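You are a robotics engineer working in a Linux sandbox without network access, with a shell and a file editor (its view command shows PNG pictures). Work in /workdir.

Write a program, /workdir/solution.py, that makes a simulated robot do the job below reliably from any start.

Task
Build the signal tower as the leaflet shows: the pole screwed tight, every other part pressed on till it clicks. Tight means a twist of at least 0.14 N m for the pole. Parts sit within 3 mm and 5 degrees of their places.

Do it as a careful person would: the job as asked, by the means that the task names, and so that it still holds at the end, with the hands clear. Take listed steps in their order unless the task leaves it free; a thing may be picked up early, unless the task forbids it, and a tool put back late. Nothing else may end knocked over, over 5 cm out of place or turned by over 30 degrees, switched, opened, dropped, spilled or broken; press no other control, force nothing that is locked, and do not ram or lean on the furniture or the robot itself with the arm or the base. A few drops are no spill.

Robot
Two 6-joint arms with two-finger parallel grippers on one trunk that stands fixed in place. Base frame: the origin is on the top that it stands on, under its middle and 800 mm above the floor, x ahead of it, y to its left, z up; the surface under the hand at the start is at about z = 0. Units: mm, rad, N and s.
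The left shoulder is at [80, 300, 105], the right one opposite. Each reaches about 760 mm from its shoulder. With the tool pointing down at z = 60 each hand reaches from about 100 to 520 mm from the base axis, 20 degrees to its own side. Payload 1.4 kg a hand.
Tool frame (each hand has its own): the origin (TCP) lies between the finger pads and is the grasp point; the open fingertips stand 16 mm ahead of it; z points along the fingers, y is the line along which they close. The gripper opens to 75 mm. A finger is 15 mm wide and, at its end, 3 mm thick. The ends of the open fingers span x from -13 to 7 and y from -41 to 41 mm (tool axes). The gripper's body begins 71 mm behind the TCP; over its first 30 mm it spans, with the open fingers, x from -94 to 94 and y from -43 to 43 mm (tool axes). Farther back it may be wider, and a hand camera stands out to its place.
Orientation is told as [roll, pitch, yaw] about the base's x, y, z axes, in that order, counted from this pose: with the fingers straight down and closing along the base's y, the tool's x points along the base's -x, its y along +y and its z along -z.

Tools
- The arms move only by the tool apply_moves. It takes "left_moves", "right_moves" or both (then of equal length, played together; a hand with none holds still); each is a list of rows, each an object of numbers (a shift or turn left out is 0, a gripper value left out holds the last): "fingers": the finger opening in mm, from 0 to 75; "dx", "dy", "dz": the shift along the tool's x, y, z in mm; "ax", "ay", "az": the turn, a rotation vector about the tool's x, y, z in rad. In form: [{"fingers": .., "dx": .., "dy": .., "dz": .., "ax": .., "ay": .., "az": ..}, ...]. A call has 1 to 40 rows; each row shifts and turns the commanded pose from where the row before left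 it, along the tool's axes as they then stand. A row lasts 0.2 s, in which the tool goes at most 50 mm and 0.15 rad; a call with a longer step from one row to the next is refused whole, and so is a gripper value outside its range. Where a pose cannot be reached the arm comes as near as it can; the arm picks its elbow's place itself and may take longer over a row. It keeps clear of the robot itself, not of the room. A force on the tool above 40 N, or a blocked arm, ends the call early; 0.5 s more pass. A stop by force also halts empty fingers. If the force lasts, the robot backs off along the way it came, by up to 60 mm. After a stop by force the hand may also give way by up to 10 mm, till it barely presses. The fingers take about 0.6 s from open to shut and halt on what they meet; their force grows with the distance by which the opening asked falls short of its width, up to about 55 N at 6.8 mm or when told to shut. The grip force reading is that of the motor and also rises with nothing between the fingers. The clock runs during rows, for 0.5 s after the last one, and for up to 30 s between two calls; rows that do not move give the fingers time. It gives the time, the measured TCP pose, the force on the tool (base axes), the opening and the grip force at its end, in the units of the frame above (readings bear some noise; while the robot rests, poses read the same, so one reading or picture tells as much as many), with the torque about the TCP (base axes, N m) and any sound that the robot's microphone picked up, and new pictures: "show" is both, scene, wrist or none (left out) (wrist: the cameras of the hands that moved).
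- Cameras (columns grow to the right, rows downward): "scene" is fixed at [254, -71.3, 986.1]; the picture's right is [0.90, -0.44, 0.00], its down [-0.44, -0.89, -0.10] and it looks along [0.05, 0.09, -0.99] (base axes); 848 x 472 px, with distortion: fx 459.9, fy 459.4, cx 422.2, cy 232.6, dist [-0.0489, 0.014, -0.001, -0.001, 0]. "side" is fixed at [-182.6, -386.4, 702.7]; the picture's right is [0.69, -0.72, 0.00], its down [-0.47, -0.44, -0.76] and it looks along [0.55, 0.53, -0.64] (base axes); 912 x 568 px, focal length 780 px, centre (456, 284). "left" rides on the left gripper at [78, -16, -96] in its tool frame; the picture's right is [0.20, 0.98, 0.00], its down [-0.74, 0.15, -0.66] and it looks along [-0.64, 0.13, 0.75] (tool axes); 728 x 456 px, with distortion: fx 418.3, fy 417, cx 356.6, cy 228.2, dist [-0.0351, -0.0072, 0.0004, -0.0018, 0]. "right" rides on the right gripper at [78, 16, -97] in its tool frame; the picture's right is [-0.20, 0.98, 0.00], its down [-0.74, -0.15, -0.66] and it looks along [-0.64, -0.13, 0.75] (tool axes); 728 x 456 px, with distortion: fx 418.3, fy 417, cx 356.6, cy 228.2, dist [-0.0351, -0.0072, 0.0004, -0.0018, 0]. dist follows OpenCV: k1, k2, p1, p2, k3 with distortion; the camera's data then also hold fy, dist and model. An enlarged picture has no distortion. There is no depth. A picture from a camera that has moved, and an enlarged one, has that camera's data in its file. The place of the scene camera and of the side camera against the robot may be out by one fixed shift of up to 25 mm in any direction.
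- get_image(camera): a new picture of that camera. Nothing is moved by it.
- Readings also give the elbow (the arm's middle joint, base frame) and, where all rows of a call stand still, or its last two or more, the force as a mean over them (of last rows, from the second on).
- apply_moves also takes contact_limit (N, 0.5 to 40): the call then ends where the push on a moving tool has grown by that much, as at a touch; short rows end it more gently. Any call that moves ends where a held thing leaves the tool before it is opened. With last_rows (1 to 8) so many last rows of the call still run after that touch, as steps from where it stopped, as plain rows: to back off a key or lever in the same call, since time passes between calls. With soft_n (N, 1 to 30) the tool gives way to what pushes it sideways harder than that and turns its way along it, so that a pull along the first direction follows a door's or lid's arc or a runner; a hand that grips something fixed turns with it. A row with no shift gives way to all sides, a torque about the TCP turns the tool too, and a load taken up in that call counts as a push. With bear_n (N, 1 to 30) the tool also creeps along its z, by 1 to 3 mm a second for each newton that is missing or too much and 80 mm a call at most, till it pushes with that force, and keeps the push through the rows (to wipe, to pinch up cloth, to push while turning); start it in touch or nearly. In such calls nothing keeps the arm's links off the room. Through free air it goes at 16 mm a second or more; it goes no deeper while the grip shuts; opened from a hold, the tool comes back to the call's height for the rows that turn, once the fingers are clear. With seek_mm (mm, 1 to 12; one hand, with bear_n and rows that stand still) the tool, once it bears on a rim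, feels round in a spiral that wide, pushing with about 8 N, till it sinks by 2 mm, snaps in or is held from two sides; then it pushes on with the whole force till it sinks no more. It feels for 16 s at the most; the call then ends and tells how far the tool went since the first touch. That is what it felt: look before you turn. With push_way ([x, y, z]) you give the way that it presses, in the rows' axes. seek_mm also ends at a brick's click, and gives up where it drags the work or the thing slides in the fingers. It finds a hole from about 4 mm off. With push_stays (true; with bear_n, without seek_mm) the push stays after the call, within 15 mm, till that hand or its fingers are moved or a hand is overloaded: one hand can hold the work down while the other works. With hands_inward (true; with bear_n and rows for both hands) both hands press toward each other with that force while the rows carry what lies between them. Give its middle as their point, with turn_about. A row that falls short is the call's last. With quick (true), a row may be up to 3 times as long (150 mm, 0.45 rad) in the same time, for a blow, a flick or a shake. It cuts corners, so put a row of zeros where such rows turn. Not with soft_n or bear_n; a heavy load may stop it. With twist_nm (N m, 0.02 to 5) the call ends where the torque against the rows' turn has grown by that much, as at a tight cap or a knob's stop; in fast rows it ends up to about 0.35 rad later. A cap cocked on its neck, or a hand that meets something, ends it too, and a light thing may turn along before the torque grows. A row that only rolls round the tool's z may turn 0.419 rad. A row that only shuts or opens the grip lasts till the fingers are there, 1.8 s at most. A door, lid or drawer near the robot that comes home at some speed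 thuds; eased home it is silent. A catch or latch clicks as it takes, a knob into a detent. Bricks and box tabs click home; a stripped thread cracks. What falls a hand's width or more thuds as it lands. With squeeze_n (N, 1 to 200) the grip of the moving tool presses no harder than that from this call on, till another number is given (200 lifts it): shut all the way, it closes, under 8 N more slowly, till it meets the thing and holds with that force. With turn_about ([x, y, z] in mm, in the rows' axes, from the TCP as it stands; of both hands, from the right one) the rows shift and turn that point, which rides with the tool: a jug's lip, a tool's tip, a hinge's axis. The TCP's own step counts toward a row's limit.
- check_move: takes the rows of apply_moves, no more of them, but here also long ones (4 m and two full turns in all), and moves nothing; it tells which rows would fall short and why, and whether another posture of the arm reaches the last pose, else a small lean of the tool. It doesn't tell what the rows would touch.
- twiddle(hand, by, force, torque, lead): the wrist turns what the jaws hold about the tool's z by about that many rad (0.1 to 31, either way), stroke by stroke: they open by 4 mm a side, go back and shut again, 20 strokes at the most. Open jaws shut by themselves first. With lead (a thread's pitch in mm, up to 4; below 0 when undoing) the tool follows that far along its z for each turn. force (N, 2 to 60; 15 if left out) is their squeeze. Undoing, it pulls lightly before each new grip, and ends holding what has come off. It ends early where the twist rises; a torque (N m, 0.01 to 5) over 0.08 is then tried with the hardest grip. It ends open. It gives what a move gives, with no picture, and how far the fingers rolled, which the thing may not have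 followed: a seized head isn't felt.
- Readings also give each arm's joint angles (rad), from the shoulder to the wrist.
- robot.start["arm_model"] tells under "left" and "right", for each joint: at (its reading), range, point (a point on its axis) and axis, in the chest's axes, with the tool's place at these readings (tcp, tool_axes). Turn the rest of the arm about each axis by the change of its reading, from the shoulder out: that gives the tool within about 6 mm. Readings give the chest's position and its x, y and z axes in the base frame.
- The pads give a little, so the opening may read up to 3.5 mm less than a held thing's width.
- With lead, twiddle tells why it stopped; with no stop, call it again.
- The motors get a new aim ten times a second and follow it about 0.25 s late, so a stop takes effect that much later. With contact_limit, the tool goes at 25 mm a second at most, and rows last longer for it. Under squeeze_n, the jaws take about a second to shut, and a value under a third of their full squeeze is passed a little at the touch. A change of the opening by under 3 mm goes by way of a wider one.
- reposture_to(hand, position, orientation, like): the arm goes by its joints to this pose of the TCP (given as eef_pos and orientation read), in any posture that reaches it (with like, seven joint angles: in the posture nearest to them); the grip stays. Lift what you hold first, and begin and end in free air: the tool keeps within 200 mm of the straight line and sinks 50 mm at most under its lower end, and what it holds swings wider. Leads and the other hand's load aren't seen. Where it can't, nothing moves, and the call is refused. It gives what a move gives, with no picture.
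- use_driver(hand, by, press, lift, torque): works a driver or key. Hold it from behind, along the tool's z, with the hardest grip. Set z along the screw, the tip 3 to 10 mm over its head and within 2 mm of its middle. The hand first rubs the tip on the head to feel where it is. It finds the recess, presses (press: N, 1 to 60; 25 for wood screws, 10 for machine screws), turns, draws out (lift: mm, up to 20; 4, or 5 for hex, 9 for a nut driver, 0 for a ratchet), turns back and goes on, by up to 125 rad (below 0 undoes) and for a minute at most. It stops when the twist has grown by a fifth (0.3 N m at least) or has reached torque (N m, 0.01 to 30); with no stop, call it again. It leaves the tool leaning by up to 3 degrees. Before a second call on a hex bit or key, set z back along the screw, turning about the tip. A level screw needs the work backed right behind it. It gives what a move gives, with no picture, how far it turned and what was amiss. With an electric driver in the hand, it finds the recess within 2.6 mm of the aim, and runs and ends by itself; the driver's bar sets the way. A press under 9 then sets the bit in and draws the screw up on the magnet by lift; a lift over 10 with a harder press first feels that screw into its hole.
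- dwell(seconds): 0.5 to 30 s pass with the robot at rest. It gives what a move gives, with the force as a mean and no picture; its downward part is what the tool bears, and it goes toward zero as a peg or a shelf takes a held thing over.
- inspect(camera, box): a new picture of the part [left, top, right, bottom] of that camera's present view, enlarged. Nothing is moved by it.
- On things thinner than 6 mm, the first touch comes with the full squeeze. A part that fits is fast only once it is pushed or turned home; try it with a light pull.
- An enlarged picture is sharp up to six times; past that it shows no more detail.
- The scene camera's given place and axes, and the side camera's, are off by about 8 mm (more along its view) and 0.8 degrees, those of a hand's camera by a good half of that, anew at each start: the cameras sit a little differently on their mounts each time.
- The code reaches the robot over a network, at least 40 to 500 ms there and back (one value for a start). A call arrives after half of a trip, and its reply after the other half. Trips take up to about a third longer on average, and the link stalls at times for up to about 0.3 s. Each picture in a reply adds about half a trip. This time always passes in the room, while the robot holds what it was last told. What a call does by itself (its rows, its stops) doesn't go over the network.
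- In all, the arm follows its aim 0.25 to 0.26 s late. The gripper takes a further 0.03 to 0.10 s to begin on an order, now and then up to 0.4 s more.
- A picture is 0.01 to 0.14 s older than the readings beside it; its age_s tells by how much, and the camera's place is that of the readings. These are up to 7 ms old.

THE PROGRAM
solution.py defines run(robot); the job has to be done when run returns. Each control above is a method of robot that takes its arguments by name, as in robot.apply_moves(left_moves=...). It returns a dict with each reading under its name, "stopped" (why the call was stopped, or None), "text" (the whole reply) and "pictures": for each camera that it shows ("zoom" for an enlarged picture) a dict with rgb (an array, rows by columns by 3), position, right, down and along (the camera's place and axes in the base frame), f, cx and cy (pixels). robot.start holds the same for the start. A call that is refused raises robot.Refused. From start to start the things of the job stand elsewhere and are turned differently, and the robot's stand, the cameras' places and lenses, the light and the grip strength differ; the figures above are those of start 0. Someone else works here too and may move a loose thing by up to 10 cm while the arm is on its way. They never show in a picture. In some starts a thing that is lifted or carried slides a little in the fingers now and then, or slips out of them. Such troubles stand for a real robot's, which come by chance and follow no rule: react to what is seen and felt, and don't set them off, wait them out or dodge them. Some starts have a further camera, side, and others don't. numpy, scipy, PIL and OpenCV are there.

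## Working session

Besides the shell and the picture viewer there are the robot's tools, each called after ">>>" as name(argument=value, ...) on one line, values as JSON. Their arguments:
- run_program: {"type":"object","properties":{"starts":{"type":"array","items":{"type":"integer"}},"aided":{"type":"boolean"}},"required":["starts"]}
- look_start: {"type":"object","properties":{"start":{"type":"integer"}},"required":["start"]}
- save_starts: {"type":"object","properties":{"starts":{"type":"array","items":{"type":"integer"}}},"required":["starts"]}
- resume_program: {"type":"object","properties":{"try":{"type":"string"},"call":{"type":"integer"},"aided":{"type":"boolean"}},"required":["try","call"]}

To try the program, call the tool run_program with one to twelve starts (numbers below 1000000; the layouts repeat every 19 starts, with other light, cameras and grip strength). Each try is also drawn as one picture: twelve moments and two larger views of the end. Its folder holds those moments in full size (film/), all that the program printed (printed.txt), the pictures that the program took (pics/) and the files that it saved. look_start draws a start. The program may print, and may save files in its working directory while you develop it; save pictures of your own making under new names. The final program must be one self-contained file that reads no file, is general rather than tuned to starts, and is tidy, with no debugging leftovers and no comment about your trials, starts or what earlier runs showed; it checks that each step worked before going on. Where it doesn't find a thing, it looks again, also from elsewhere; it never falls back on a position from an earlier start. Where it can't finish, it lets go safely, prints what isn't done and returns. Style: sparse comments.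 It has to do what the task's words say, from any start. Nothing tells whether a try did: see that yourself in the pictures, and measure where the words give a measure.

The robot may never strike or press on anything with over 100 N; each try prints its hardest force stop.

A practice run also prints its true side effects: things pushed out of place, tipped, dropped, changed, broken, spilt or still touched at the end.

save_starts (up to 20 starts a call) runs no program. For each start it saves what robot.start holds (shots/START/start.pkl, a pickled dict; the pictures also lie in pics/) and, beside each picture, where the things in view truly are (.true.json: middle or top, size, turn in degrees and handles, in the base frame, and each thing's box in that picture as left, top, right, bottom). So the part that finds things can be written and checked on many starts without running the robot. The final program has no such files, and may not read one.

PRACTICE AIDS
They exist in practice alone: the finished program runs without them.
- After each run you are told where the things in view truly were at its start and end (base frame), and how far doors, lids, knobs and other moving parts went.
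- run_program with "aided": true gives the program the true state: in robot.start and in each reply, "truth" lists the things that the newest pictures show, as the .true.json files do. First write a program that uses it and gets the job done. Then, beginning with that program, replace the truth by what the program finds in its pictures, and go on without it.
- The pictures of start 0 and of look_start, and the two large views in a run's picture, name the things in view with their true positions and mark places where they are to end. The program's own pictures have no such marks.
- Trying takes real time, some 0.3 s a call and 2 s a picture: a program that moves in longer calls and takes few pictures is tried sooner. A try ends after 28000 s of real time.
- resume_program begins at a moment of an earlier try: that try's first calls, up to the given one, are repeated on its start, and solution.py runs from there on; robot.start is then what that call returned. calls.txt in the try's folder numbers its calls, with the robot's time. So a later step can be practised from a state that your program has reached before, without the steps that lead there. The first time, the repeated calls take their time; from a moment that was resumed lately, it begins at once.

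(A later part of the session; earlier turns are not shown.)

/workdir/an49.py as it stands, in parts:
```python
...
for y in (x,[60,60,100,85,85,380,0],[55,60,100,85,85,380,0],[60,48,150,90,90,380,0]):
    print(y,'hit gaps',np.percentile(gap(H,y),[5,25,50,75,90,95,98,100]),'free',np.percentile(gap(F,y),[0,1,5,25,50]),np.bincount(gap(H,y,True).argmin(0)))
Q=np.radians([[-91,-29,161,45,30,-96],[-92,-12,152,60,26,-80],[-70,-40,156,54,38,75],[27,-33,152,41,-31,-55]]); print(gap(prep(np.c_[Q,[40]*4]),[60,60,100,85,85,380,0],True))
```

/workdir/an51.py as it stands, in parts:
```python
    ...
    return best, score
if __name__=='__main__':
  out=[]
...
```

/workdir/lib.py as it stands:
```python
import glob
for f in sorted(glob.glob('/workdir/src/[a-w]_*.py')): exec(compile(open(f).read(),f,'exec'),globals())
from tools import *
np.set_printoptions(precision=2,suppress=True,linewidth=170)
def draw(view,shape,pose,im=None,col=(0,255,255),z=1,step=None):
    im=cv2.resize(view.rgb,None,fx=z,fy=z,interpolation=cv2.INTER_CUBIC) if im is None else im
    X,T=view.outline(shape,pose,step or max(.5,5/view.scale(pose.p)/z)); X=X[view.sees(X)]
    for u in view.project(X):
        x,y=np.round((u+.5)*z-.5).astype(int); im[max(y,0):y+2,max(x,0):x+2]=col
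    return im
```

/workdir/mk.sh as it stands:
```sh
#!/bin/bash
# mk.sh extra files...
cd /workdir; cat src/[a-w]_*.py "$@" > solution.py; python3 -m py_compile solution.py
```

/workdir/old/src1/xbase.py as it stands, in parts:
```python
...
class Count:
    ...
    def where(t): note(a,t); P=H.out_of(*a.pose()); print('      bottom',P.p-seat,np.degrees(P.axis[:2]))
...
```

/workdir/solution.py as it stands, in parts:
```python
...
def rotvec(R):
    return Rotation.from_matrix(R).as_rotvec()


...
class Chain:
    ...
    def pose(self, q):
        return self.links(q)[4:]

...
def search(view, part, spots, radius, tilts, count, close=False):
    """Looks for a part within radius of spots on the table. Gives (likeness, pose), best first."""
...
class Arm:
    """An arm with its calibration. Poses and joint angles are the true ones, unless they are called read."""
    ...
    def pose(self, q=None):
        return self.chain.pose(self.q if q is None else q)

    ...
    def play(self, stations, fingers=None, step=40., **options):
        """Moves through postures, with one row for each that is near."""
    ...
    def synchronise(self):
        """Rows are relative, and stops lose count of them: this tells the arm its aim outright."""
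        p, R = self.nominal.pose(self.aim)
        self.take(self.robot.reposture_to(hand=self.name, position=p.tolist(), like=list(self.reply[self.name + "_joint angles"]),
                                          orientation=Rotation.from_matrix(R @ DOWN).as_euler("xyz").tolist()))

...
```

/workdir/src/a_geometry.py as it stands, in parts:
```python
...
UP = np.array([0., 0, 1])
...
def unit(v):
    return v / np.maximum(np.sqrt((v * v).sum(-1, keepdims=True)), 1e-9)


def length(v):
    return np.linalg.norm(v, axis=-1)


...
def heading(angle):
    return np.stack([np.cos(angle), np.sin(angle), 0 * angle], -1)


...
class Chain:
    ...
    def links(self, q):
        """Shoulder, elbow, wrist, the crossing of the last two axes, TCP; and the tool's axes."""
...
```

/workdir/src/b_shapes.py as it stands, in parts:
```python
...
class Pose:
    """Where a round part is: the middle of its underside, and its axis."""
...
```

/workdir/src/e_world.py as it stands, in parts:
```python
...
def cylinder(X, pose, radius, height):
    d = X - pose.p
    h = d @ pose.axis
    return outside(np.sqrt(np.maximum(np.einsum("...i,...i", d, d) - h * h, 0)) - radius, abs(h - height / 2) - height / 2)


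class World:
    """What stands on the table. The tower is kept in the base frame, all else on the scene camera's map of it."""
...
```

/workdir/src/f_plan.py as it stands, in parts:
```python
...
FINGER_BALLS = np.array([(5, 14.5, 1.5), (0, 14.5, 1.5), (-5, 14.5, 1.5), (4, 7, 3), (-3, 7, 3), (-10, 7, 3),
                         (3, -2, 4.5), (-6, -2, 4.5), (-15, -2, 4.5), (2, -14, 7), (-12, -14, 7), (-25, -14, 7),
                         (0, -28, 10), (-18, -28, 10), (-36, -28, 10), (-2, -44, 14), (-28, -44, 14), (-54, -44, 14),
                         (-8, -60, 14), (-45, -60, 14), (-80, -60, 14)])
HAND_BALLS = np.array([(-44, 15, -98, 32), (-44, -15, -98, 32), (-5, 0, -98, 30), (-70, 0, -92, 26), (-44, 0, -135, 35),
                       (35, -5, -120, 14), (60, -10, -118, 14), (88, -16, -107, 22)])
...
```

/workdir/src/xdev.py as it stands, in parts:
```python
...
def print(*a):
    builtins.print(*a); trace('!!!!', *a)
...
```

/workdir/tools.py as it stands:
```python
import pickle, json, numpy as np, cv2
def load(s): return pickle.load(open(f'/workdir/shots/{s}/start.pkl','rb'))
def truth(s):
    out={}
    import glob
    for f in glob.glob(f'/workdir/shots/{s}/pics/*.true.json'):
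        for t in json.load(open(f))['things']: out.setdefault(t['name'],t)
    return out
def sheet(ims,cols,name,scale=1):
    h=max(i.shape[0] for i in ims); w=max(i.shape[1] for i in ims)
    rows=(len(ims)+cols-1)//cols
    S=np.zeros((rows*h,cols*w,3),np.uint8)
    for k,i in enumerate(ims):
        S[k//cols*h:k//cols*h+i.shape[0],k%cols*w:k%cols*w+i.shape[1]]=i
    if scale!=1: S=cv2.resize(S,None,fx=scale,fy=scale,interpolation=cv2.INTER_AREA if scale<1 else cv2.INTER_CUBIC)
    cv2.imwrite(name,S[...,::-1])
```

View /workdir/v/see.png

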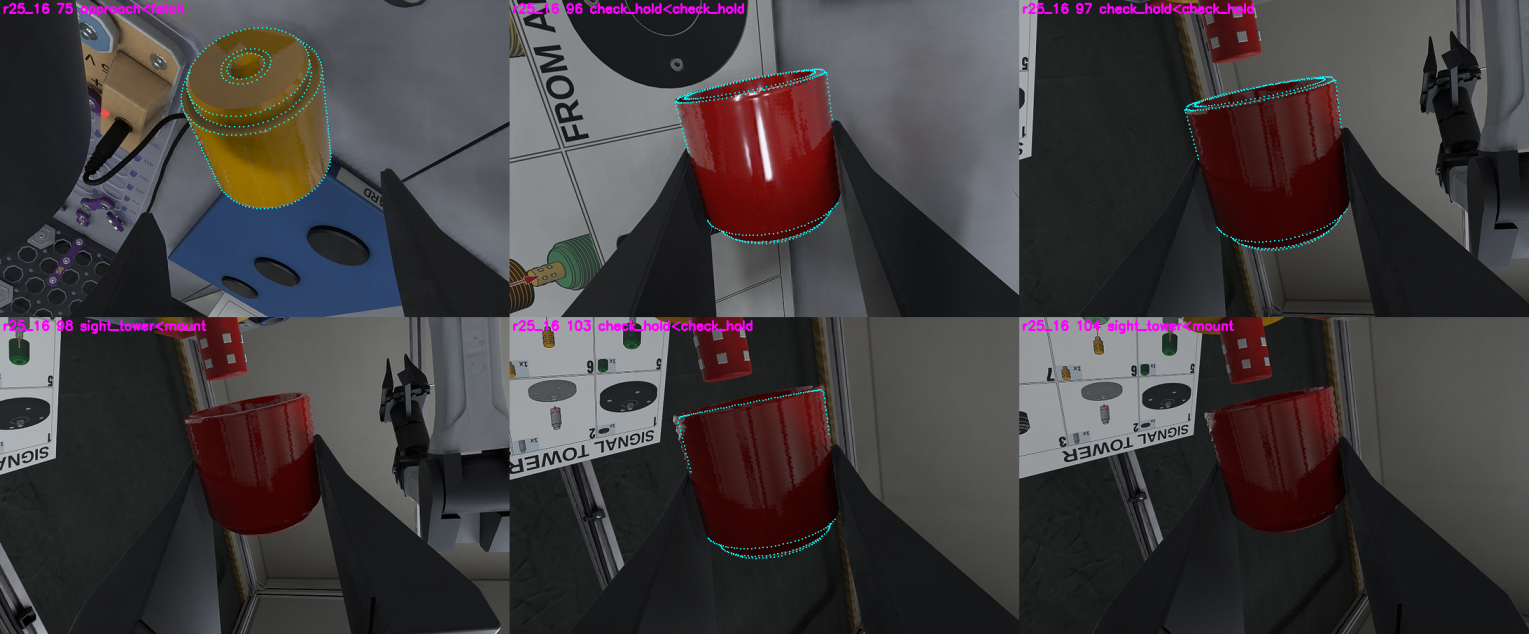

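```bash
cd /workdir && cat > exp_self3.py <<'E'

import pickle
def run(robot):
    log = []; rng = np.random.default_rng(1)
    arms = [Arm(robot, "left"), Arm(robot, "right")]
    arm, other = arms
    other.play([other.parked]); other.synchronise()
    def check(aims, fingers):
        aims = np.r_[[arm.aim], aims]; p, R = arm.nominal.pose(aims)
        steps = np.c_[np.einsum("nij,ni->nj", R[:-1], np.diff(p, axis=0)), rotvec(R[:-1].transpose(0, 2, 1) @ R[1:])]
        rows = [dict(zip(("dx", "dy", "dz", "ax", "ay", "az"), row.tolist())) for row in steps]
        rows[0]["fingers"] = fingers
        try: text = robot.check_move(left_moves=rows)["text"]
        except robot.Refused as e: text = "REFUSED " + str(e)
        m = re.search(r"short: row (\d+)", text)
        return (int(m.group(1)) - 1 if m else None), text
    for fingers in (40., 64.):
        arm.play([np.radians([-20, -10, 115, 45, 0, 0])], fingers); arm.synchronise()
        n = 0
        while n < 190:
            trunk = n >= 130
            q = np.radians([rng.uniform(-75, -45) if trunk else rng.uniform(-40, 20), rng.uniform(-45, 15), rng.uniform(115, 150) if trunk else 168, rng.uniform(15, 86), rng.uniform(-55, 55), rng.uniform(-115, 115)])
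            a = q.copy()
            if trunk: q[0] = np.radians(-125); a[0] = np.radians(-45)
            else: a[2] = np.radians(118)
            way = np.linspace(a, q, 28)
            way = way[:max(1, (arm.nominal.pose(way)[0][:, 2] > 0).sum())]
            if len(way) < 14 or arm.nominal.pose(way[-1])[0][2] > 150: continue
            n += 1
            lead = np.linspace(arm.aim, a, 13)[1:-1]
            k, text = check(np.r_[lead, way], fingers)
            if k is not None and k > len(lead):
                k -= len(lead)
                fine = np.linspace(way[k - 1], way[k], 9)[1:]
                pre = np.r_[lead, way[:k:2], way[k - 1:k]]
                j, text = check(np.r_[pre, fine], fingers)
                j = None if j is None else j - len(pre)
                log.append((fingers, trunk, way[:k], fine[j] if j is not None and j >= 0 else way[k], text))
            elif k is None: log.append((fingers, trunk, way, None, text))
            else: log.append((fingers, trunk, way[:0], None, text))
        pickle.dump(log, open("self.pkl", "wb"))
E
./mk.sh exp_self3.py; tail -3 solution.py
```

```text
            elif k is None: log.append((fingers, trunk, way, None, text))
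            else: log.append((fingers, trunk, way[:0], None, text))
        pickle.dump(log, open("self.pkl", "wb"))
```

>>> run_program(starts=[16], aided=true)

```text
start 16: the program ran to its end; ended at 87 s after 622 calls; force stops 0; side effects: none; picture: runs/026_start16/film.png
truly, at the start (base frame, mm): tower foot middle [227.0, 39.0, 17.0], turned -151.0 degrees; pole middle [139.0, 283.0, 12.0], turned -91.0 degrees; terminal unit middle [274.0, 297.0, 31.0], turned 160.0 degrees; green plug-in lamp middle [391.0, 351.0, 16.0], turned -99.0 degrees; green lens middle [307.0, -93.0, 36.0], turned 101.0 degrees; yellow plug-in lamp middle [423.0, 291.0, 28.0], turned 36.0 degrees; yellow lens middle [146.0, -220.0, 25.0], turned 126.0 degrees; red plug-in lamp middle [353.0, 225.0, 28.0], turned 175.0 degrees; red lens middle [451.0, -24.0, 25.0], turned -176.0 degrees; top cover middle [210.0, 224.0, 21.0], turned -89.0 degrees; two-stud link middle [415.0, -290.0, 8.0], turned -34.0 degrees; clear spacer middle [340.0, -295.0, 16.0], turned -90.0 degrees; two-stud link middle [442.0, -271.0, 7.0], turned 10.0 degrees; two-stud link middle [433.0, -335.0, 8.0], turned 178.0 degrees; clear spacer middle [340.0, -295.0, 9.0], turned -90.0 degrees; white diode module middle [340.0, -351.0, 25.0], turned -90.0 degrees
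truly, at the end (base frame, mm): tower foot middle [227.0, 39.0, 17.0], turned -151.0 degrees; pole middle [139.0, 283.0, 12.0], turned -91.0 degrees; terminal unit middle [274.0, 297.0, 31.0], turned 160.0 degrees; green plug-in lamp middle [391.0, 351.0, 16.0], turned -99.0 degrees; green lens middle [307.0, -93.0, 36.0], turned 101.0 degrees; yellow plug-in lamp middle [423.0, 291.0, 28.0], turned 36.0 degrees; yellow lens middle [146.0, -220.0, 25.0], turned 126.0 degrees; red plug-in lamp middle [353.0, 225.0, 28.0], turned 175.0 degrees; red lens middle [451.0, -24.0, 25.0], turned -176.0 degrees; top cover middle [210.0, 224.0, 21.0], turned -89.0 degrees; lamp board middle [311.0, 254.0, 12.0], turned -89.0 degrees; leaflet middle [575.0, 69.0, 133.0], turned -93.0 degrees; green diode module middle [229.0, 394.0, 9.0], turned 180.0 degrees; three-stud link middle [257.0, 422.0, 16.0], turned -90.0 degrees; reed switch module middle [201.0, 422.0, 16.0], turned -90.0 degrees; three-stud link middle [475.0, 430.0, 9.0], turned -93.0 degrees
```

```bash
cd /workdir && export OMP_NUM_THREADS=1 OPENBLAS_NUM_THREADS=1 && cat > an_self.py <<'E'
from lib import *
import pickle, collections
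L=pickle.load(open('runs/026_start16/self.pkl','rb'))
class Rb: start=load(16)
arms=[Arm(Rb,'left'),Arm(Rb,'right')]; arm=arms[0]; w=World(arms)
print(collections.Counter((f,t,len(fr)>0,hit is not None,re.sub(r'[\d.]+','',x)[:75]) for f,t,fr,hit,x in L))
def feats(q,opening):
    x,z,r=FINGER_BALLS.T
    balls=np.vstack([np.c_[x, side*(opening/2+r), z, r] for side in (1,-1)]+[HAND_BALLS])
    sh,el,wr,cr,p,R=arm.nominal.links(q)
    hand=p+balls[:,:3]@R.T
    d=hand-sh; up=unit(el-sh); s=np.clip(d@up,0,264)
    own=length(d-up*s[:,None])-balls[:,3]
    base=cylinder(hand,*w.fixtures[1])+44-balls[:,3]
    trunk=cylinder(hand,*w.fixtures[0])+65-balls[:,3]
    return own,base,trunk,s,balls,hand
if __name__=='__main__':
  for f,t,fr,hit,x in L:
    if hit is not None and 'body' in x and rng_ok(hit) if False else (hit is not None and 'body' in x):
        own,base,trunk,s,balls,hand=feats(hit,f)
        if t: 
            if np.random.rand()<.25: print('T',f,np.degrees(hit).round().astype(int),'trunk',trunk.min().round(),balls[trunk.argmin()].round(),hand[trunk.argmin()].round(),'own',own.min().round())
        elif np.random.rand()<.3: print(f,np.degrees(hit).round().astype(int),'own',own.min().round(),balls[own.argmin()].round(),s[own.argmin()].round(),'base',base.min().round())
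E
python an_self.py
```

```text
Counter({(64.0, False, True, True, 'every row is in reach'): 74, (40.0, False, True, True, 'every row is in reach'): 67, (40.0, False, True, False, 'every row is in reach'): 49, (64.0, False, True, False, 'every row is in reach'): 41, (64.0, True, True, True, 'every row is in reach'): 26, (40.0, True, True, True, 'every row is in reach'): 22, (40.0, True, True, False, 'every row is in reach'): 17, (64.0, True, True, False, 'every row is in reach'): 16, (40.0, True, False, False, 'left hand would fall short: row , , , , , , , , , , , , , , , , , , , , , ,'): 7, (40.0, False, True, True, 'left hand would fall short: row , , , , ,  (row : the arm would meet the ro'): 5, (64.0, False, True, True, "left hand would fall short: row  (row : the arm would meet the robot's body"): 5, (64.0, True, False, False, 'left hand would fall short: row , , , , , , , , , , , , , , , , , , , , , ,'): 5, (64.0, False, True, True, 'left hand would fall short: row , , , , , ,  (row : the arm would meet the '): 4, (40.0, True, True, True, "left hand would fall short: row  (row : the arm would meet the robot's body"): 3, (40.0, False, True, True, "left hand would fall short: row  (row : the arm would meet the robot's body"): 2, (40.0, False, True, True, "left hand would fall short: row , ,  (row : the arm would meet the robot's "): 2, (40.0, False, True, True, 'left hand would fall short: row , , , , , ,  (row : the arm would meet the '): 2, (40.0, False, True, True, 'left hand would fall short: row , , , ,  (row : the arm would meet the robo'): 2, (40.0, True, False, False, "left hand would fall short: row ,  (row : the arm would meet the robot's bo"): 2, (64.0, False, True, True, "left hand would fall short: row , ,  (row : the arm would meet the robot's "): 2, (64.0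, False, True, True, 'left hand would fall short: row , , , ,  (row : the arm would meet the robo'): 2, (64.0, True, True, True, "left hand would fall short: row ,  (row : the arm would meet the robot's bo"): 2, (64.0, True, True, True, "left hand would fall short: row , ,  (row : the arm would meet the robot's "): 2, (64.0, True, True, True, "left hand would fall short: row , , ,  (row : the arm would meet the robot'"): 2, (40.0, False, True, True, "left hand would fall short: row ,  (row : the arm would meet the robot's bo"): 1, (40.0, True, True, True, 'left hand would fall short: row , , , , ,  (row : the arm would meet the ro'): 1, (40.0, True, False, False, 'left hand would fall short: row , , , , , , , , , , , , , , , ,  (row : the'): 1, (40.0, True, True, True, 'left hand would fall short: row , , , ,  (row : the arm would meet the robo'): 1, (40.0, True, True, True, 'left hand would fall short: row , , , , , ,  (row : the arm would meet the '): 1, (40.0, True, False, False, "left hand would fall short: row , ,  (row : the arm would meet the robot's "): 1, (40.0, True, False, False, 'left hand would fall short: row , , , , ,  (row : the arm would meet the ro'): 1, (40.0, True, True, True, "left hand would fall short: row ,  (row : the arm would meet the robot's bo"): 1, (40.0, True, True, True, "left hand would fall short: row , , ,  (row : the arm would meet the robot'"): 1, (40.0, True, True, True, 'left hand would fall short: row , , , , , , ,  (row : the arm would meet th'): 1, (64.0, False, True, True, "left hand would fall short: row ,  (row : the arm would meet the robot's bo"): 1, (64.0, False, True, True, 'left hand would fall short: row , , , , , , , ,  (row : the arm would meet '): 1, (64.0, True, True, True, "left hand would fall short: row  (row : the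 arm would meet the robot's body"): 1, (64.0, True, False, False, 'left hand would fall short: row , , , , , , ,  (row : the arm would meet th'): 1, (64.0, True, True, True, 'left hand would fall short: row , , , ,  (row : the arm would meet the robo'): 1, (64.0, True, True, True, 'left hand would fall short: row , , , , , , , ,  (row : the arm would meet '): 1, (64.0, True, False, False, "left hand would fall short: row , ,  (row : the arm would meet the robot's "): 1, (64.0, True, False, False, 'left hand would fall short: row , , , , ,  (row : the arm would meet the ro'): 1, (64.0, True, False, False, "left hand would fall short: row  (row : the arm would meet the robot's body"): 1})
40.0 [ 10 -42 146  74  34  98] own 45.0 [ -8.  34. -60.  14.] 0.0 base 63.0
40.0 [ 17  13 151  61 -24  49] own 59.0 [ -8.  34. -60.  14.] 0.0 base 42.0
40.0 [ -2   4 143  81 -37  74] own 47.0 [-80.  34. -60.  14.] 0.0 base 63.0
T 40.0 [-98   2 134  60  36  33] trunk 62.0 [ -44.    0. -135.   35.] [ 47.  85. 139.] own 62.0
64.0 [-15 -18 144  74 -41  85] own 49.0 [-80.  46. -60.  14.] 0.0 base 65.0
64.0 [ -6 -32 147  80 -50  87] own 50.0 [-80.  46. -60.  14.] 6.0 base 56.0
64.0 [ 14 -30 161  57 -27  88] own 38.0 [-44.  15. -98.  32.] 0.0 base 33.0
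64.0 [-12 -39 166  42 -40  95] own 52.0 [ -44.    0. -135.   35.] 0.0 base 70.0
T 64.0 [-104   -2  144   73   49  108] trunk 115.0 [ -44.    0. -135.   35.] [ 45. 144. 136.] own 65.0
T 64.0 [-88   1 123  20 -12 -88] trunk 18.0 [-80. -46. -60.  14.] [ 13. -29. 118.] own 267.0
```

```bash
cd /workdir && export OMP_NUM_THREADS=1 OPENBLAS_NUM_THREADS=1 && cat > an_self2.py <<'E'
from an_self import *
rows=[]
for f,t,fr,hit,x in L:
    if t or not len(fr): continue
    q=hit if hit is not None else fr[-1]
    own,base,trunk,s,balls,hand=feats(q,f)
    sh,el,wr,cr,p,R=arm.nominal.links(q)
    rows.append((hit is not None,f,np.degrees(q).round().astype(int),own.min().round(),balls[own.argmin()].round().astype(int),s[own.argmin()].round(),base.min().round(),((sh-p)@R).round().astype(int), ((arm.nominal.base*[1,1,0]+[0,0,50]-p)@R).round().astype(int)))
H=[r for r in rows if r[0]]; F=[r for r in rows if not r[0]]
print('hits own',np.percentile([r[3] for r in H],[0,10,25,50,75,90,100]),'base',np.percentile([r[6] for r in H],[0,10,25,50,75,90,100]))
print('free own',np.percentile([r[3] for r in F],[0,10,25,50,75,90,100]),'base',np.percentile([r[6] for r in F],[0,10,25,50,75,90,100]))
for r in sorted(H,key=lambda r:-min(r[3],r[6]))[:28]: print(*r[1:])
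print()
for r in sorted(H,key=lambda r:min(r[3],r[6]))[:14]: print(*r[1:])
E
python an_self2.py
```

```text
Counter({(64.0, False, True, True, 'every row is in reach'): 74, (40.0, False, True, True, 'every row is in reach'): 67, (40.0, False, True, False, 'every row is in reach'): 49, (64.0, False, True, False, 'every row is in reach'): 41, (64.0, True, True, True, 'every row is in reach'): 26, (40.0, True, True, True, 'every row is in reach'): 22, (40.0, True, True, False, 'every row is in reach'): 17, (64.0, True, True, False, 'every row is in reach'): 16, (40.0, True, False, False, 'left hand would fall short: row , , , , , , , , , , , , , , , , , , , , , ,'): 7, (40.0, False, True, True, 'left hand would fall short: row , , , , ,  (row : the arm would meet the ro'): 5, (64.0, False, True, True, "left hand would fall short: row  (row : the arm would meet the robot's body"): 5, (64.0, True, False, False, 'left hand would fall short: row , , , , , , , , , , , , , , , , , , , , , ,'): 5, (64.0, False, True, True, 'left hand would fall short: row , , , , , ,  (row : the arm would meet the '): 4, (40.0, True, True, True, "left hand would fall short: row  (row : the arm would meet the robot's body"): 3, (40.0, False, True, True, "left hand would fall short: row  (row : the arm would meet the robot's body"): 2, (40.0, False, True, True, "left hand would fall short: row , ,  (row : the arm would meet the robot's "): 2, (40.0, False, True, True, 'left hand would fall short: row , , , , , ,  (row : the arm would meet the '): 2, (40.0, False, True, True, 'left hand would fall short: row , , , ,  (row : the arm would meet the robo'): 2, (40.0, True, False, False, "left hand would fall short: row ,  (row : the arm would meet the robot's bo"): 2, (64.0, False, True, True, "left hand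 would fall short: row , ,  (row : the arm would meet the robot's "): 2, (64.0, False, True, True, 'left hand would fall short: row , , , ,  (row : the arm would meet the robo'): 2, (64.0, True, True, True, "left hand would fall short: row ,  (row : the arm would meet the robot's bo"): 2, (64.0, True, True, True, "left hand would fall short: row , ,  (row : the arm would meet the robot's "): 2, (64.0, True, True, True, "left hand would fall short: row , , ,  (row : the arm would meet the robot'"): 2, (40.0, False, True, True, "left hand would fall short: row ,  (row : the arm would meet the robot's bo"): 1, (40.0, True, True, True, 'left hand would fall short: row , , , , ,  (row : the arm would meet the ro'): 1, (40.0, True, False, False, 'left hand would fall short: row , , , , , , , , , , , , , , , ,  (row : the'): 1, (40.0, True, True, True, 'left hand would fall short: row , , , ,  (row : the arm would meet the robo'): 1, (40.0, True, True, True, 'left hand would fall short: row , , , , , ,  (row : the arm would meet the '): 1, (40.0, True, False, False, "left hand would fall short: row , ,  (row : the arm would meet the robot's "): 1, (40.0, True, False, False, 'left hand would fall short: row , , , , ,  (row : the arm would meet the ro'): 1, (40.0, True, True, True, "left hand would fall short: row ,  (row : the arm would meet the robot's bo"): 1, (40.0, True, True, True, "left hand would fall short: row , , ,  (row : the arm would meet the robot'"): 1, (40.0, True, True, True, 'left hand would fall short: row , , , , , , ,  (row : the arm would meet th'): 1, (64.0, False, True, True, "left hand would fall short: row ,  (row : the arm would meet the robot's bo"): 1, (64.0, False, True, True, 'left hand would fall short: row , , , , , , , ,  (row : the arm would meet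 '): 1, (64.0, True, True, True, "left hand would fall short: row  (row : the arm would meet the robot's body"): 1, (64.0, True, False, False, 'left hand would fall short: row , , , , , , ,  (row : the arm would meet th'): 1, (64.0, True, True, True, 'left hand would fall short: row , , , ,  (row : the arm would meet the robo'): 1, (64.0, True, True, True, 'left hand would fall short: row , , , , , , , ,  (row : the arm would meet '): 1, (64.0, True, False, False, "left hand would fall short: row , ,  (row : the arm would meet the robot's "): 1, (64.0, True, False, False, 'left hand would fall short: row , , , , ,  (row : the arm would meet the ro'): 1, (64.0, True, False, False, "left hand would fall short: row  (row : the arm would meet the robot's body"): 1})
hits own [19.  29.9 36.  42.  50.  58.1 87. ] base [22.  41.9 47.  54.  61.  70.1 91. ]
free own [ 44.    53.8   64.25  84.   109.   118.1  167.  ] base [ 25.    58.7   70.    93.   118.25 129.2  185.  ]
64.0 [ 17 -34 164  18  14 -44] 87.0 [  60  -10 -118   14] 0.0 91.0 [  48  -80 -189] [  75 -118 -154]
64.0 [ 14 -14 161  39  42 -59] 80.0 [ -44    0 -135   35] 0.0 88.0 [   1 -105 -150] [ -24 -137 -108]
40.0 [ -24    9  142   79  -52 -113] 77.0 [ -8 -34 -60  14] 0.0 79.0 [  27 -116  -82] [  75 -105  -50]
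64.0 [ 19  -8 166  27  48 -46] 70.0 [  35   -5 -120   14] 0.0 80.0 [  33  -71 -172] [  13 -111 -134]
64.0 [-25 -26 153  52 -27  53] 69.0 [ -8  46 -60  14] 0.0 79.0 [   4  110 -111] [ -4 142 -62]
40.0 [-12   8 162  37 -53  75] 75.0 [ -44    0 -135   35] 0.0 66.0 [ -29  106 -156] [ -76  110 -121]
64.0 [  0  -4 161  40  53 -38] 66.0 [  60  -10 -118   14] 29.0 71.0 [  32  -83 -152] [   7 -122 -117]
40.0 [-32 -12 155  56 -41  50] 65.0 [-44  15 -98  32] 0.0 81.0 [ -10  104 -117] [-39 130 -73]
64.0 [ -33  -44  156   58  -50 -103] 61.0 [-44 -15 -98  32] 0.0 72.0 [ -16 -100 -125] [  16 -137  -93]
64.0 [-31 -39 161  49 -49  68] 61.0 [-44  15 -98  32] 0.0 77.0 [ -37   98 -140] [ -62  139 -106]
40.0 [ -5 -15 159  18 -44   6] 59.0 [  88  -16 -107   22] 0.0 59.0 [ 105   -4 -185] [ 138   32 -152]
40.0 [  8 -21 162  47  47 -99] 59.0 [ -44    0 -135   35] 0.0 70.0 [ -81  -86 -144] [-124  -91 -104]
64.0 [-23 -36 157  51 -30 -61] 58.0 [ -5   0 -98  30] 0.0 61.0 [  29  -78 -121] [ 65 -89 -76]
64.0 [-36 -35 155  37  23  27] 58.0 [  88  -16 -107   22] 0.0 61.0 [  85   55 -143] [ 128   58 -103]
64.0 [-22  -1 138  75 -18  69] 57.0 [-54  46 -44  14] 0.0 73.0 [-46 115 -32] [-67 110  23]
40.0 [  3 -21 168  35  51 -54] 56.0 [ -44    0 -135   35] 0.0 72.0 [   4  -71 -164] [ -21 -111 -129]
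40.0 [ 19  -1 149  74  43 -52] 56.0 [-44 -15 -98  32] 0.0 62.0 [ -60 -101  -88] [-103 -106  -49]
40.0 [ 18 -21 168  36  38 -86] 55.0 [ -44    0 -135   35] 0.0 63.0 [ -41  -85 -163] [ -75 -104 -119]
40.0 [ -6   9 146  76  46 100] 55.0 [ -8  34 -60  14] 0.0 61.0 [ 29  87 -84] [ 69  63 -49]
64.0 [ -6  -2 157  64 -54 111] 55.0 [-70   0 -92  26] 0.0 64.0 [-126   49 -124] [-161   15  -91]
40.0 [  3  13 142  69  23  51] 57.0 [ -2  34 -44  14] 0.0 54.0 [ 64  59 -55] [65 27 -6]
40.0 [ -9 -16 159  53 -32  64] 53.0 [-44  15 -98  32] 0.0 64.0 [ -28   95 -122] [-54 112 -72]
64.0 [-23 -10 138  72 -16 -50] 53.0 [ -2 -46 -44  14] 0.0 68.0 [ 61 -65 -37] [ 74 -54  20]
64.0 [ -8 -36 161  42  35  42] 55.0 [  35   -5 -120   14] 0.0 52.0 [  47   59 -143] [  90   59 -104]
64.0 [-12 -39 166  42 -40  95] 52.0 [ -44    0 -135   35] 0.0 70.0 [ -63   83 -154] [ -98  110 -115]
40.0 [-24 -45 153  61  24  77] 51.0 [ -8  34 -60  14] 0.0 67.0 [  8  86 -95] [ 35 110 -49]
40.0 [-12  -4 138  76 -12  49] 51.0 [ -2  34 -44  14] 0.0 69.0 [  1  97 -26] [-15  96  30]
40.0 [ -12  -39  153   60   13 -108] 50.0 [-80 -34 -60  14] 0.0 64.0 [-90 -88 -92] [-109 -110  -41]

64.0 [-21  -1 131  81  31   5] 19.0 [  88  -16 -107   22] 99.0 78.0 [ 76 -76 -20] [  67 -107   29]
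64.0 [-27 -12 131  84  25  13] 19.0 [  88  -16 -107   22] 99.0 81.0 [ 70 -52  -7] [ 73 -77  46]
40.0 [  6  -9 131  80  21   0] 20.0 [  88  -16 -107   22] 101.0 84.0 [ 71 -60  -8] [ 69 -81  47]
64.0 [-23  -6 135  72  14  -7] 20.0 [  88  -16 -107   22] 75.0 57.0 [ 85 -51 -28] [ 83 -66  28]
64.0 [ -5  -8 137  77 -17  -2] 21.0 [  88  -16 -107   22] 94.0 61.0 [ 65  42 -24] [59 59 31]
64.0 [-22   6 131  82   5 -11] 21.0 [  88  -16 -107   22] 111.0 54.0 [ 57 -35   6] [ 38 -36  62]
64.0 [-10  14 148  44  54  25] 40.0 [  88  -16 -107   22] 0.0 22.0 [ 118   30 -136] [ 132  -16 -102]
40.0 [-27 -37 129  85 -55 -31] 23.0 [  88  -16 -107   22] 98.0 80.0 [120  76 -61] [162 102 -29]
64.0 [  6   0 138  66  -9   2] 24.0 [  88  -16 -107   22] 57.0 44.0 [ 95  24 -46] [90 33 11]
40.0 [ -8   8 135  67 -10  -3] 26.0 [  88  -16 -107   22] 62.0 55.0 [108  14 -37] [99 25 20]
40.0 [-36 -41 166  21  37   4] 56.0 [  60  -10 -118   14] 0.0 28.0 [  66   19 -181] [ 114    1 -153]
64.0 [-13  -9 135  79 -22 -36] 28.0 [  88  -16 -107   22] 74.0 57.0 [ 75 -12 -19] [83  8 35]
64.0 [-37   2 135  70 -21 -29] 28.0 [  88  -16 -107   22] 52.0 48.0 [103 -25 -37] [107  -4  18]
64.0 [ -7   8 133  77 -40 -45] 28.0 [  88  -16 -107   22] 44.0 52.0 [114 -13 -46] [127  26  -4]
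```

```bash
cd /workdir && export OMP_NUM_THREADS=1 OPENBLAS_NUM_THREADS=1 && sed -i 's/^print(collections.*//' an_self.py && cat > an_self3.py <<'E'
from an_self import *
Q=[];O=[];Y=[];T=[]
for f,t,fr,hit,x in L:
    if not len(fr): continue
    if hit is not None: Q.append(hit);O.append(f);Y.append(1);T.append(t); Q.append(fr[max(0,len(fr)-2)]);O.append(f);Y.append(0);T.append(t)
    else: Q.append(fr[-1]);O.append(f);Y.append(0);T.append(t)
Q,O,Y,T=map(np.array,(Q,O,Y,T))
sh,el,wr,cr,p,R=arm.nominal.links(Q)
x,z,r=FINGER_BALLS.T
B=np.array([np.vstack([np.c_[x, side*(o/2+r), z, r] for side in (1,-1)]+[HAND_BALLS]) for o in O])
hand=p[:,None]+B[...,:3]@np.swapaxes(R,-1,-2)
side=heading(Q[:,0]+np.pi/2)
def seg(X,a,b):
    d=X-a[:,None]; u=(b-a)[:,None]; s=np.clip((d*u).sum(-1,keepdims=True)/(u*u).sum(-1,keepdims=True),0,1); return length(d-s*u)
def parts(v):
    X=np.concatenate([hand,np.stack([cr,wr,(cr+wr)/2],1)],1); rad=np.c_[B[...,3],np.tile(v[:3],(len(Q),1))]
    rad[:,:42]+=v[3]; rad[:,42:47]+=v[4]; rad[:,47:50]+=v[5]
    up=seg(X,sh,el)-v[6]-rad; up[:,50:]=99
    return np.stack([up, seg(X,sh-v[7]*side,sh+v[7]*side)-v[8]-rad, cylinder(X,Pose(arm.nominal.base*[1,1,0],UP),v[9],v[10])-rad, cylinder(X,Pose(np.zeros(3),UP),v[11],900)-rad],1)
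v0=np.array([35,35,30,0,0,0,25,25,35,45,70,65.])
def res(v,m):
    g=parts(v).min((1,2)); return np.r_[np.where(Y==1,g+2,np.minimum(g,0))[m], (v-v0)*.15]
for name,m in (('own',~T),('all',T|~T)):
    s=least_squares(res,v0,args=(m,),loss='soft_l1',f_scale=3); v=s.x; P=parts(v); g=P.min((1,2))
    print(name,v.round(1)); print('hit gaps',np.percentile(g[m&(Y==1)],[0,5,25,50,75,95,100]).round(1),'free',np.percentile(g[m&(Y==0)],[0,2,5,25]).round(1))
    print('own hits',np.percentile(g[~T&(Y==1)],[0,5,25,50,75,95,100]).round(1),'trunk hits',np.percentile(g[T&(Y==1)],[0,5,25,50,75,95,100]).round(1))
    print(collections.Counter((int(a),int(b)//21 if b<42 else int(b)) for a,b in (np.unravel_index(k.argmin(),k.shape) for k in P[m&(Y==1)])))
for i in np.argsort(-g*(Y==1))[:16]:
    a,b=np.unravel_index(P[i].argmin(),P[i].shape); print(T[i],np.degrees(Q[i]).round(),g[i].round(),a,b,'cross',cr[i].round(),'tcp',p[i].round())
print()
for i in np.argsort(g*(Y==0))[:8]:
    a,b=np.unravel_index(P[i].argmin(),P[i].shape); print(T[i],np.degrees(Q[i]).round(),g[i].round(),a,b,'cross',cr[i].round(),'tcp',p[i].round())
E
python an_self3.py
```

```text
own [47.4 35.  30.   3.3  0.9 -3.4 33.1 11.5 39.2 42.4 70.  65. ]
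hit gaps [-19.  -12.2  -6.1  -1.8   2.8  16.8  37.6] free [-14.5  -1.8   0.4   7.7]
own hits [-19.  -12.2  -6.1  -1.8   2.8  16.8  37.6] trunk hits [-91.9 -72.7 -58.7 -47.2 -35.7   0.8  31.2]
Counter({(1, 49): 37, (1, 0): 34, (1, 1): 28, (0, 49): 22, (1, 50): 14, (2, 49): 8, (2, 0): 7, (1, 43): 5, (2, 1): 4, (1, 42): 3, (1, 44): 3, (1, 47): 2, (1, 45): 2, (1, 48): 1})
all [38.2 36.5 30.   1.7 -4.3 -5.2 33.6 10.1 42.6 42.5 70.  18.1]
hit gaps [-35.8 -16.   -7.1  -1.6   5.4  24.6  50.7] free [-19.8  -5.6  -0.9   7. ]
own hits [-14.9 -11.2  -6.2  -2.6   3.2  18.4  42. ] trunk hits [-35.8 -22.1  -8.9   1.3  10.   33.1  50.7]
Counter({(1, 49): 41, (1, 0): 38, (1, 1): 29, (3, 1): 24, (0, 49): 20, (3, 51): 12, (1, 50): 9, (3, 49): 8, (3, 0): 8, (2, 0): 7, (2, 49): 7, (3, 50): 6, (1, 43): 5, (1, 42): 4, (2, 1): 4, (1, 47): 3, (1, 44): 3, (1, 48): 3, (3, 48): 1, (3, 43): 1, (3, 45): 1, (1, 45): 1, (3, 47): 1})
True [-57.  11. 148.  50. -49.  78.] 51.0 3 49 cross [157. 151.  91.] tcp [  4. 105.  29.]
False [ 17. -34. 164.  18.  14. -44.] 42.0 1 48 cross [190. 340. 148.] tcp [220. 422.   0.]
True [-98.  -1. 145.  33.  43. -92.] 39.0 3 50 cross [ 29.  91. 134.] tcp [173.  63.  44.]
True [-89.  12. 142.  54.  34. -58.] 38.0 3 51 cross [ 65. 100. 105.] tcp [187. 178.  12.]
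True [-91.  11. 143.  42.  39. -44.] 34.0 3 51 cross [ 58.  88. 101.] tcp [188. 147.   4.]
False [ 14. -14. 161.  39.  42. -59.] 34.0 1 50 cross [190. 332. 116.] tcp [127. 460.  20.]
True [-57. -20. 144.  62. -10.  66.] 30.0 1 18 cross [147. 167. 192.] tcp [ 71. 158.  38.]
True [-75.  -1. 149.  37. -42.  33.] 30.0 3 41 cross [110. 118. 118.] tcp [-27. 129.  14.]
False [ -24.    9.  142.   79.  -52. -113.] 27.0 1 39 cross [222. 228. 135.] tcp [ 95. 167.  35.]
True [-89.   0. 135.  53.  -9.  37.] 26.0 3 41 cross [ 62.  76. 162.] tcp [ 10. 136.  10.]
True [-69.  -0. 133.  27. -33. -11.] 25.0 3 22 cross [156.  54. 178.] tcp [82. 15. 28.]
False [ -0.  -4. 161.  40.  53. -38.] 25.0 1 48 cross [193. 300.  97.] tcp [138. 448.  31.]
False [ 19.  -8. 166.  27.  48. -46.] 24.0 1 50 cross [177. 341.  88.] tcp [ 93. 465.   2.]
False [-32. -12. 155.  56. -41.  50.] 24.0 1 42 cross [176. 228. 133.] tcp [ 54. 147.  43.]
True [-57.   1. 147.  27. -49.  73.] 23.0 3 21 cross [176. 123. 119.] tcp [45. 45. 39.]
True [-54. -15. 148.  30. -40. -21.] 23.0 1 49 cross [175. 142. 167.] tcp [100.  85.  23.]

True [-101.   -9.  124.   30.   48.   27.] -20.0 3 50 cross [  7.  36. 256.] tcp [106. -25. 129.]
True [-95.   4. 120.  48.  37. -10.] -19.0 3 50 cross [ 33.  16. 210.] tcp [143.  29.  78.]
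True [-95. -27. 127.  46. -22. -41.] -17.0 3 20 cross [ 42. 108. 297.] tcp [ -0.  46. 142.]
True [-81. -18. 126.  50. -36.  -4.] -13.0 3 41 cross [ 95.  87. 268.] tcp [  4.  63. 124.]
False [-16. -36. 168.  27.  50.  28.] -13.0 2 49 cross [169. 269. 131.] tcp [208. 377.   2.]
True [-98.  -2. 121.  57.  43.   5.] -9.0 3 50 cross [ 22.  42. 231.] tcp [137.  59. 104.]
True [-95.   0. 117.  83. -32.  -5.] -6.0 3 51 cross [ 37.  58. 241.] tcp [-39. 155. 121.]
True [-98. -25. 131.  49. -19.  66.] -6.0 3 41 cross [ 32. 111. 266.] tcp [-66.  81. 128.]
```

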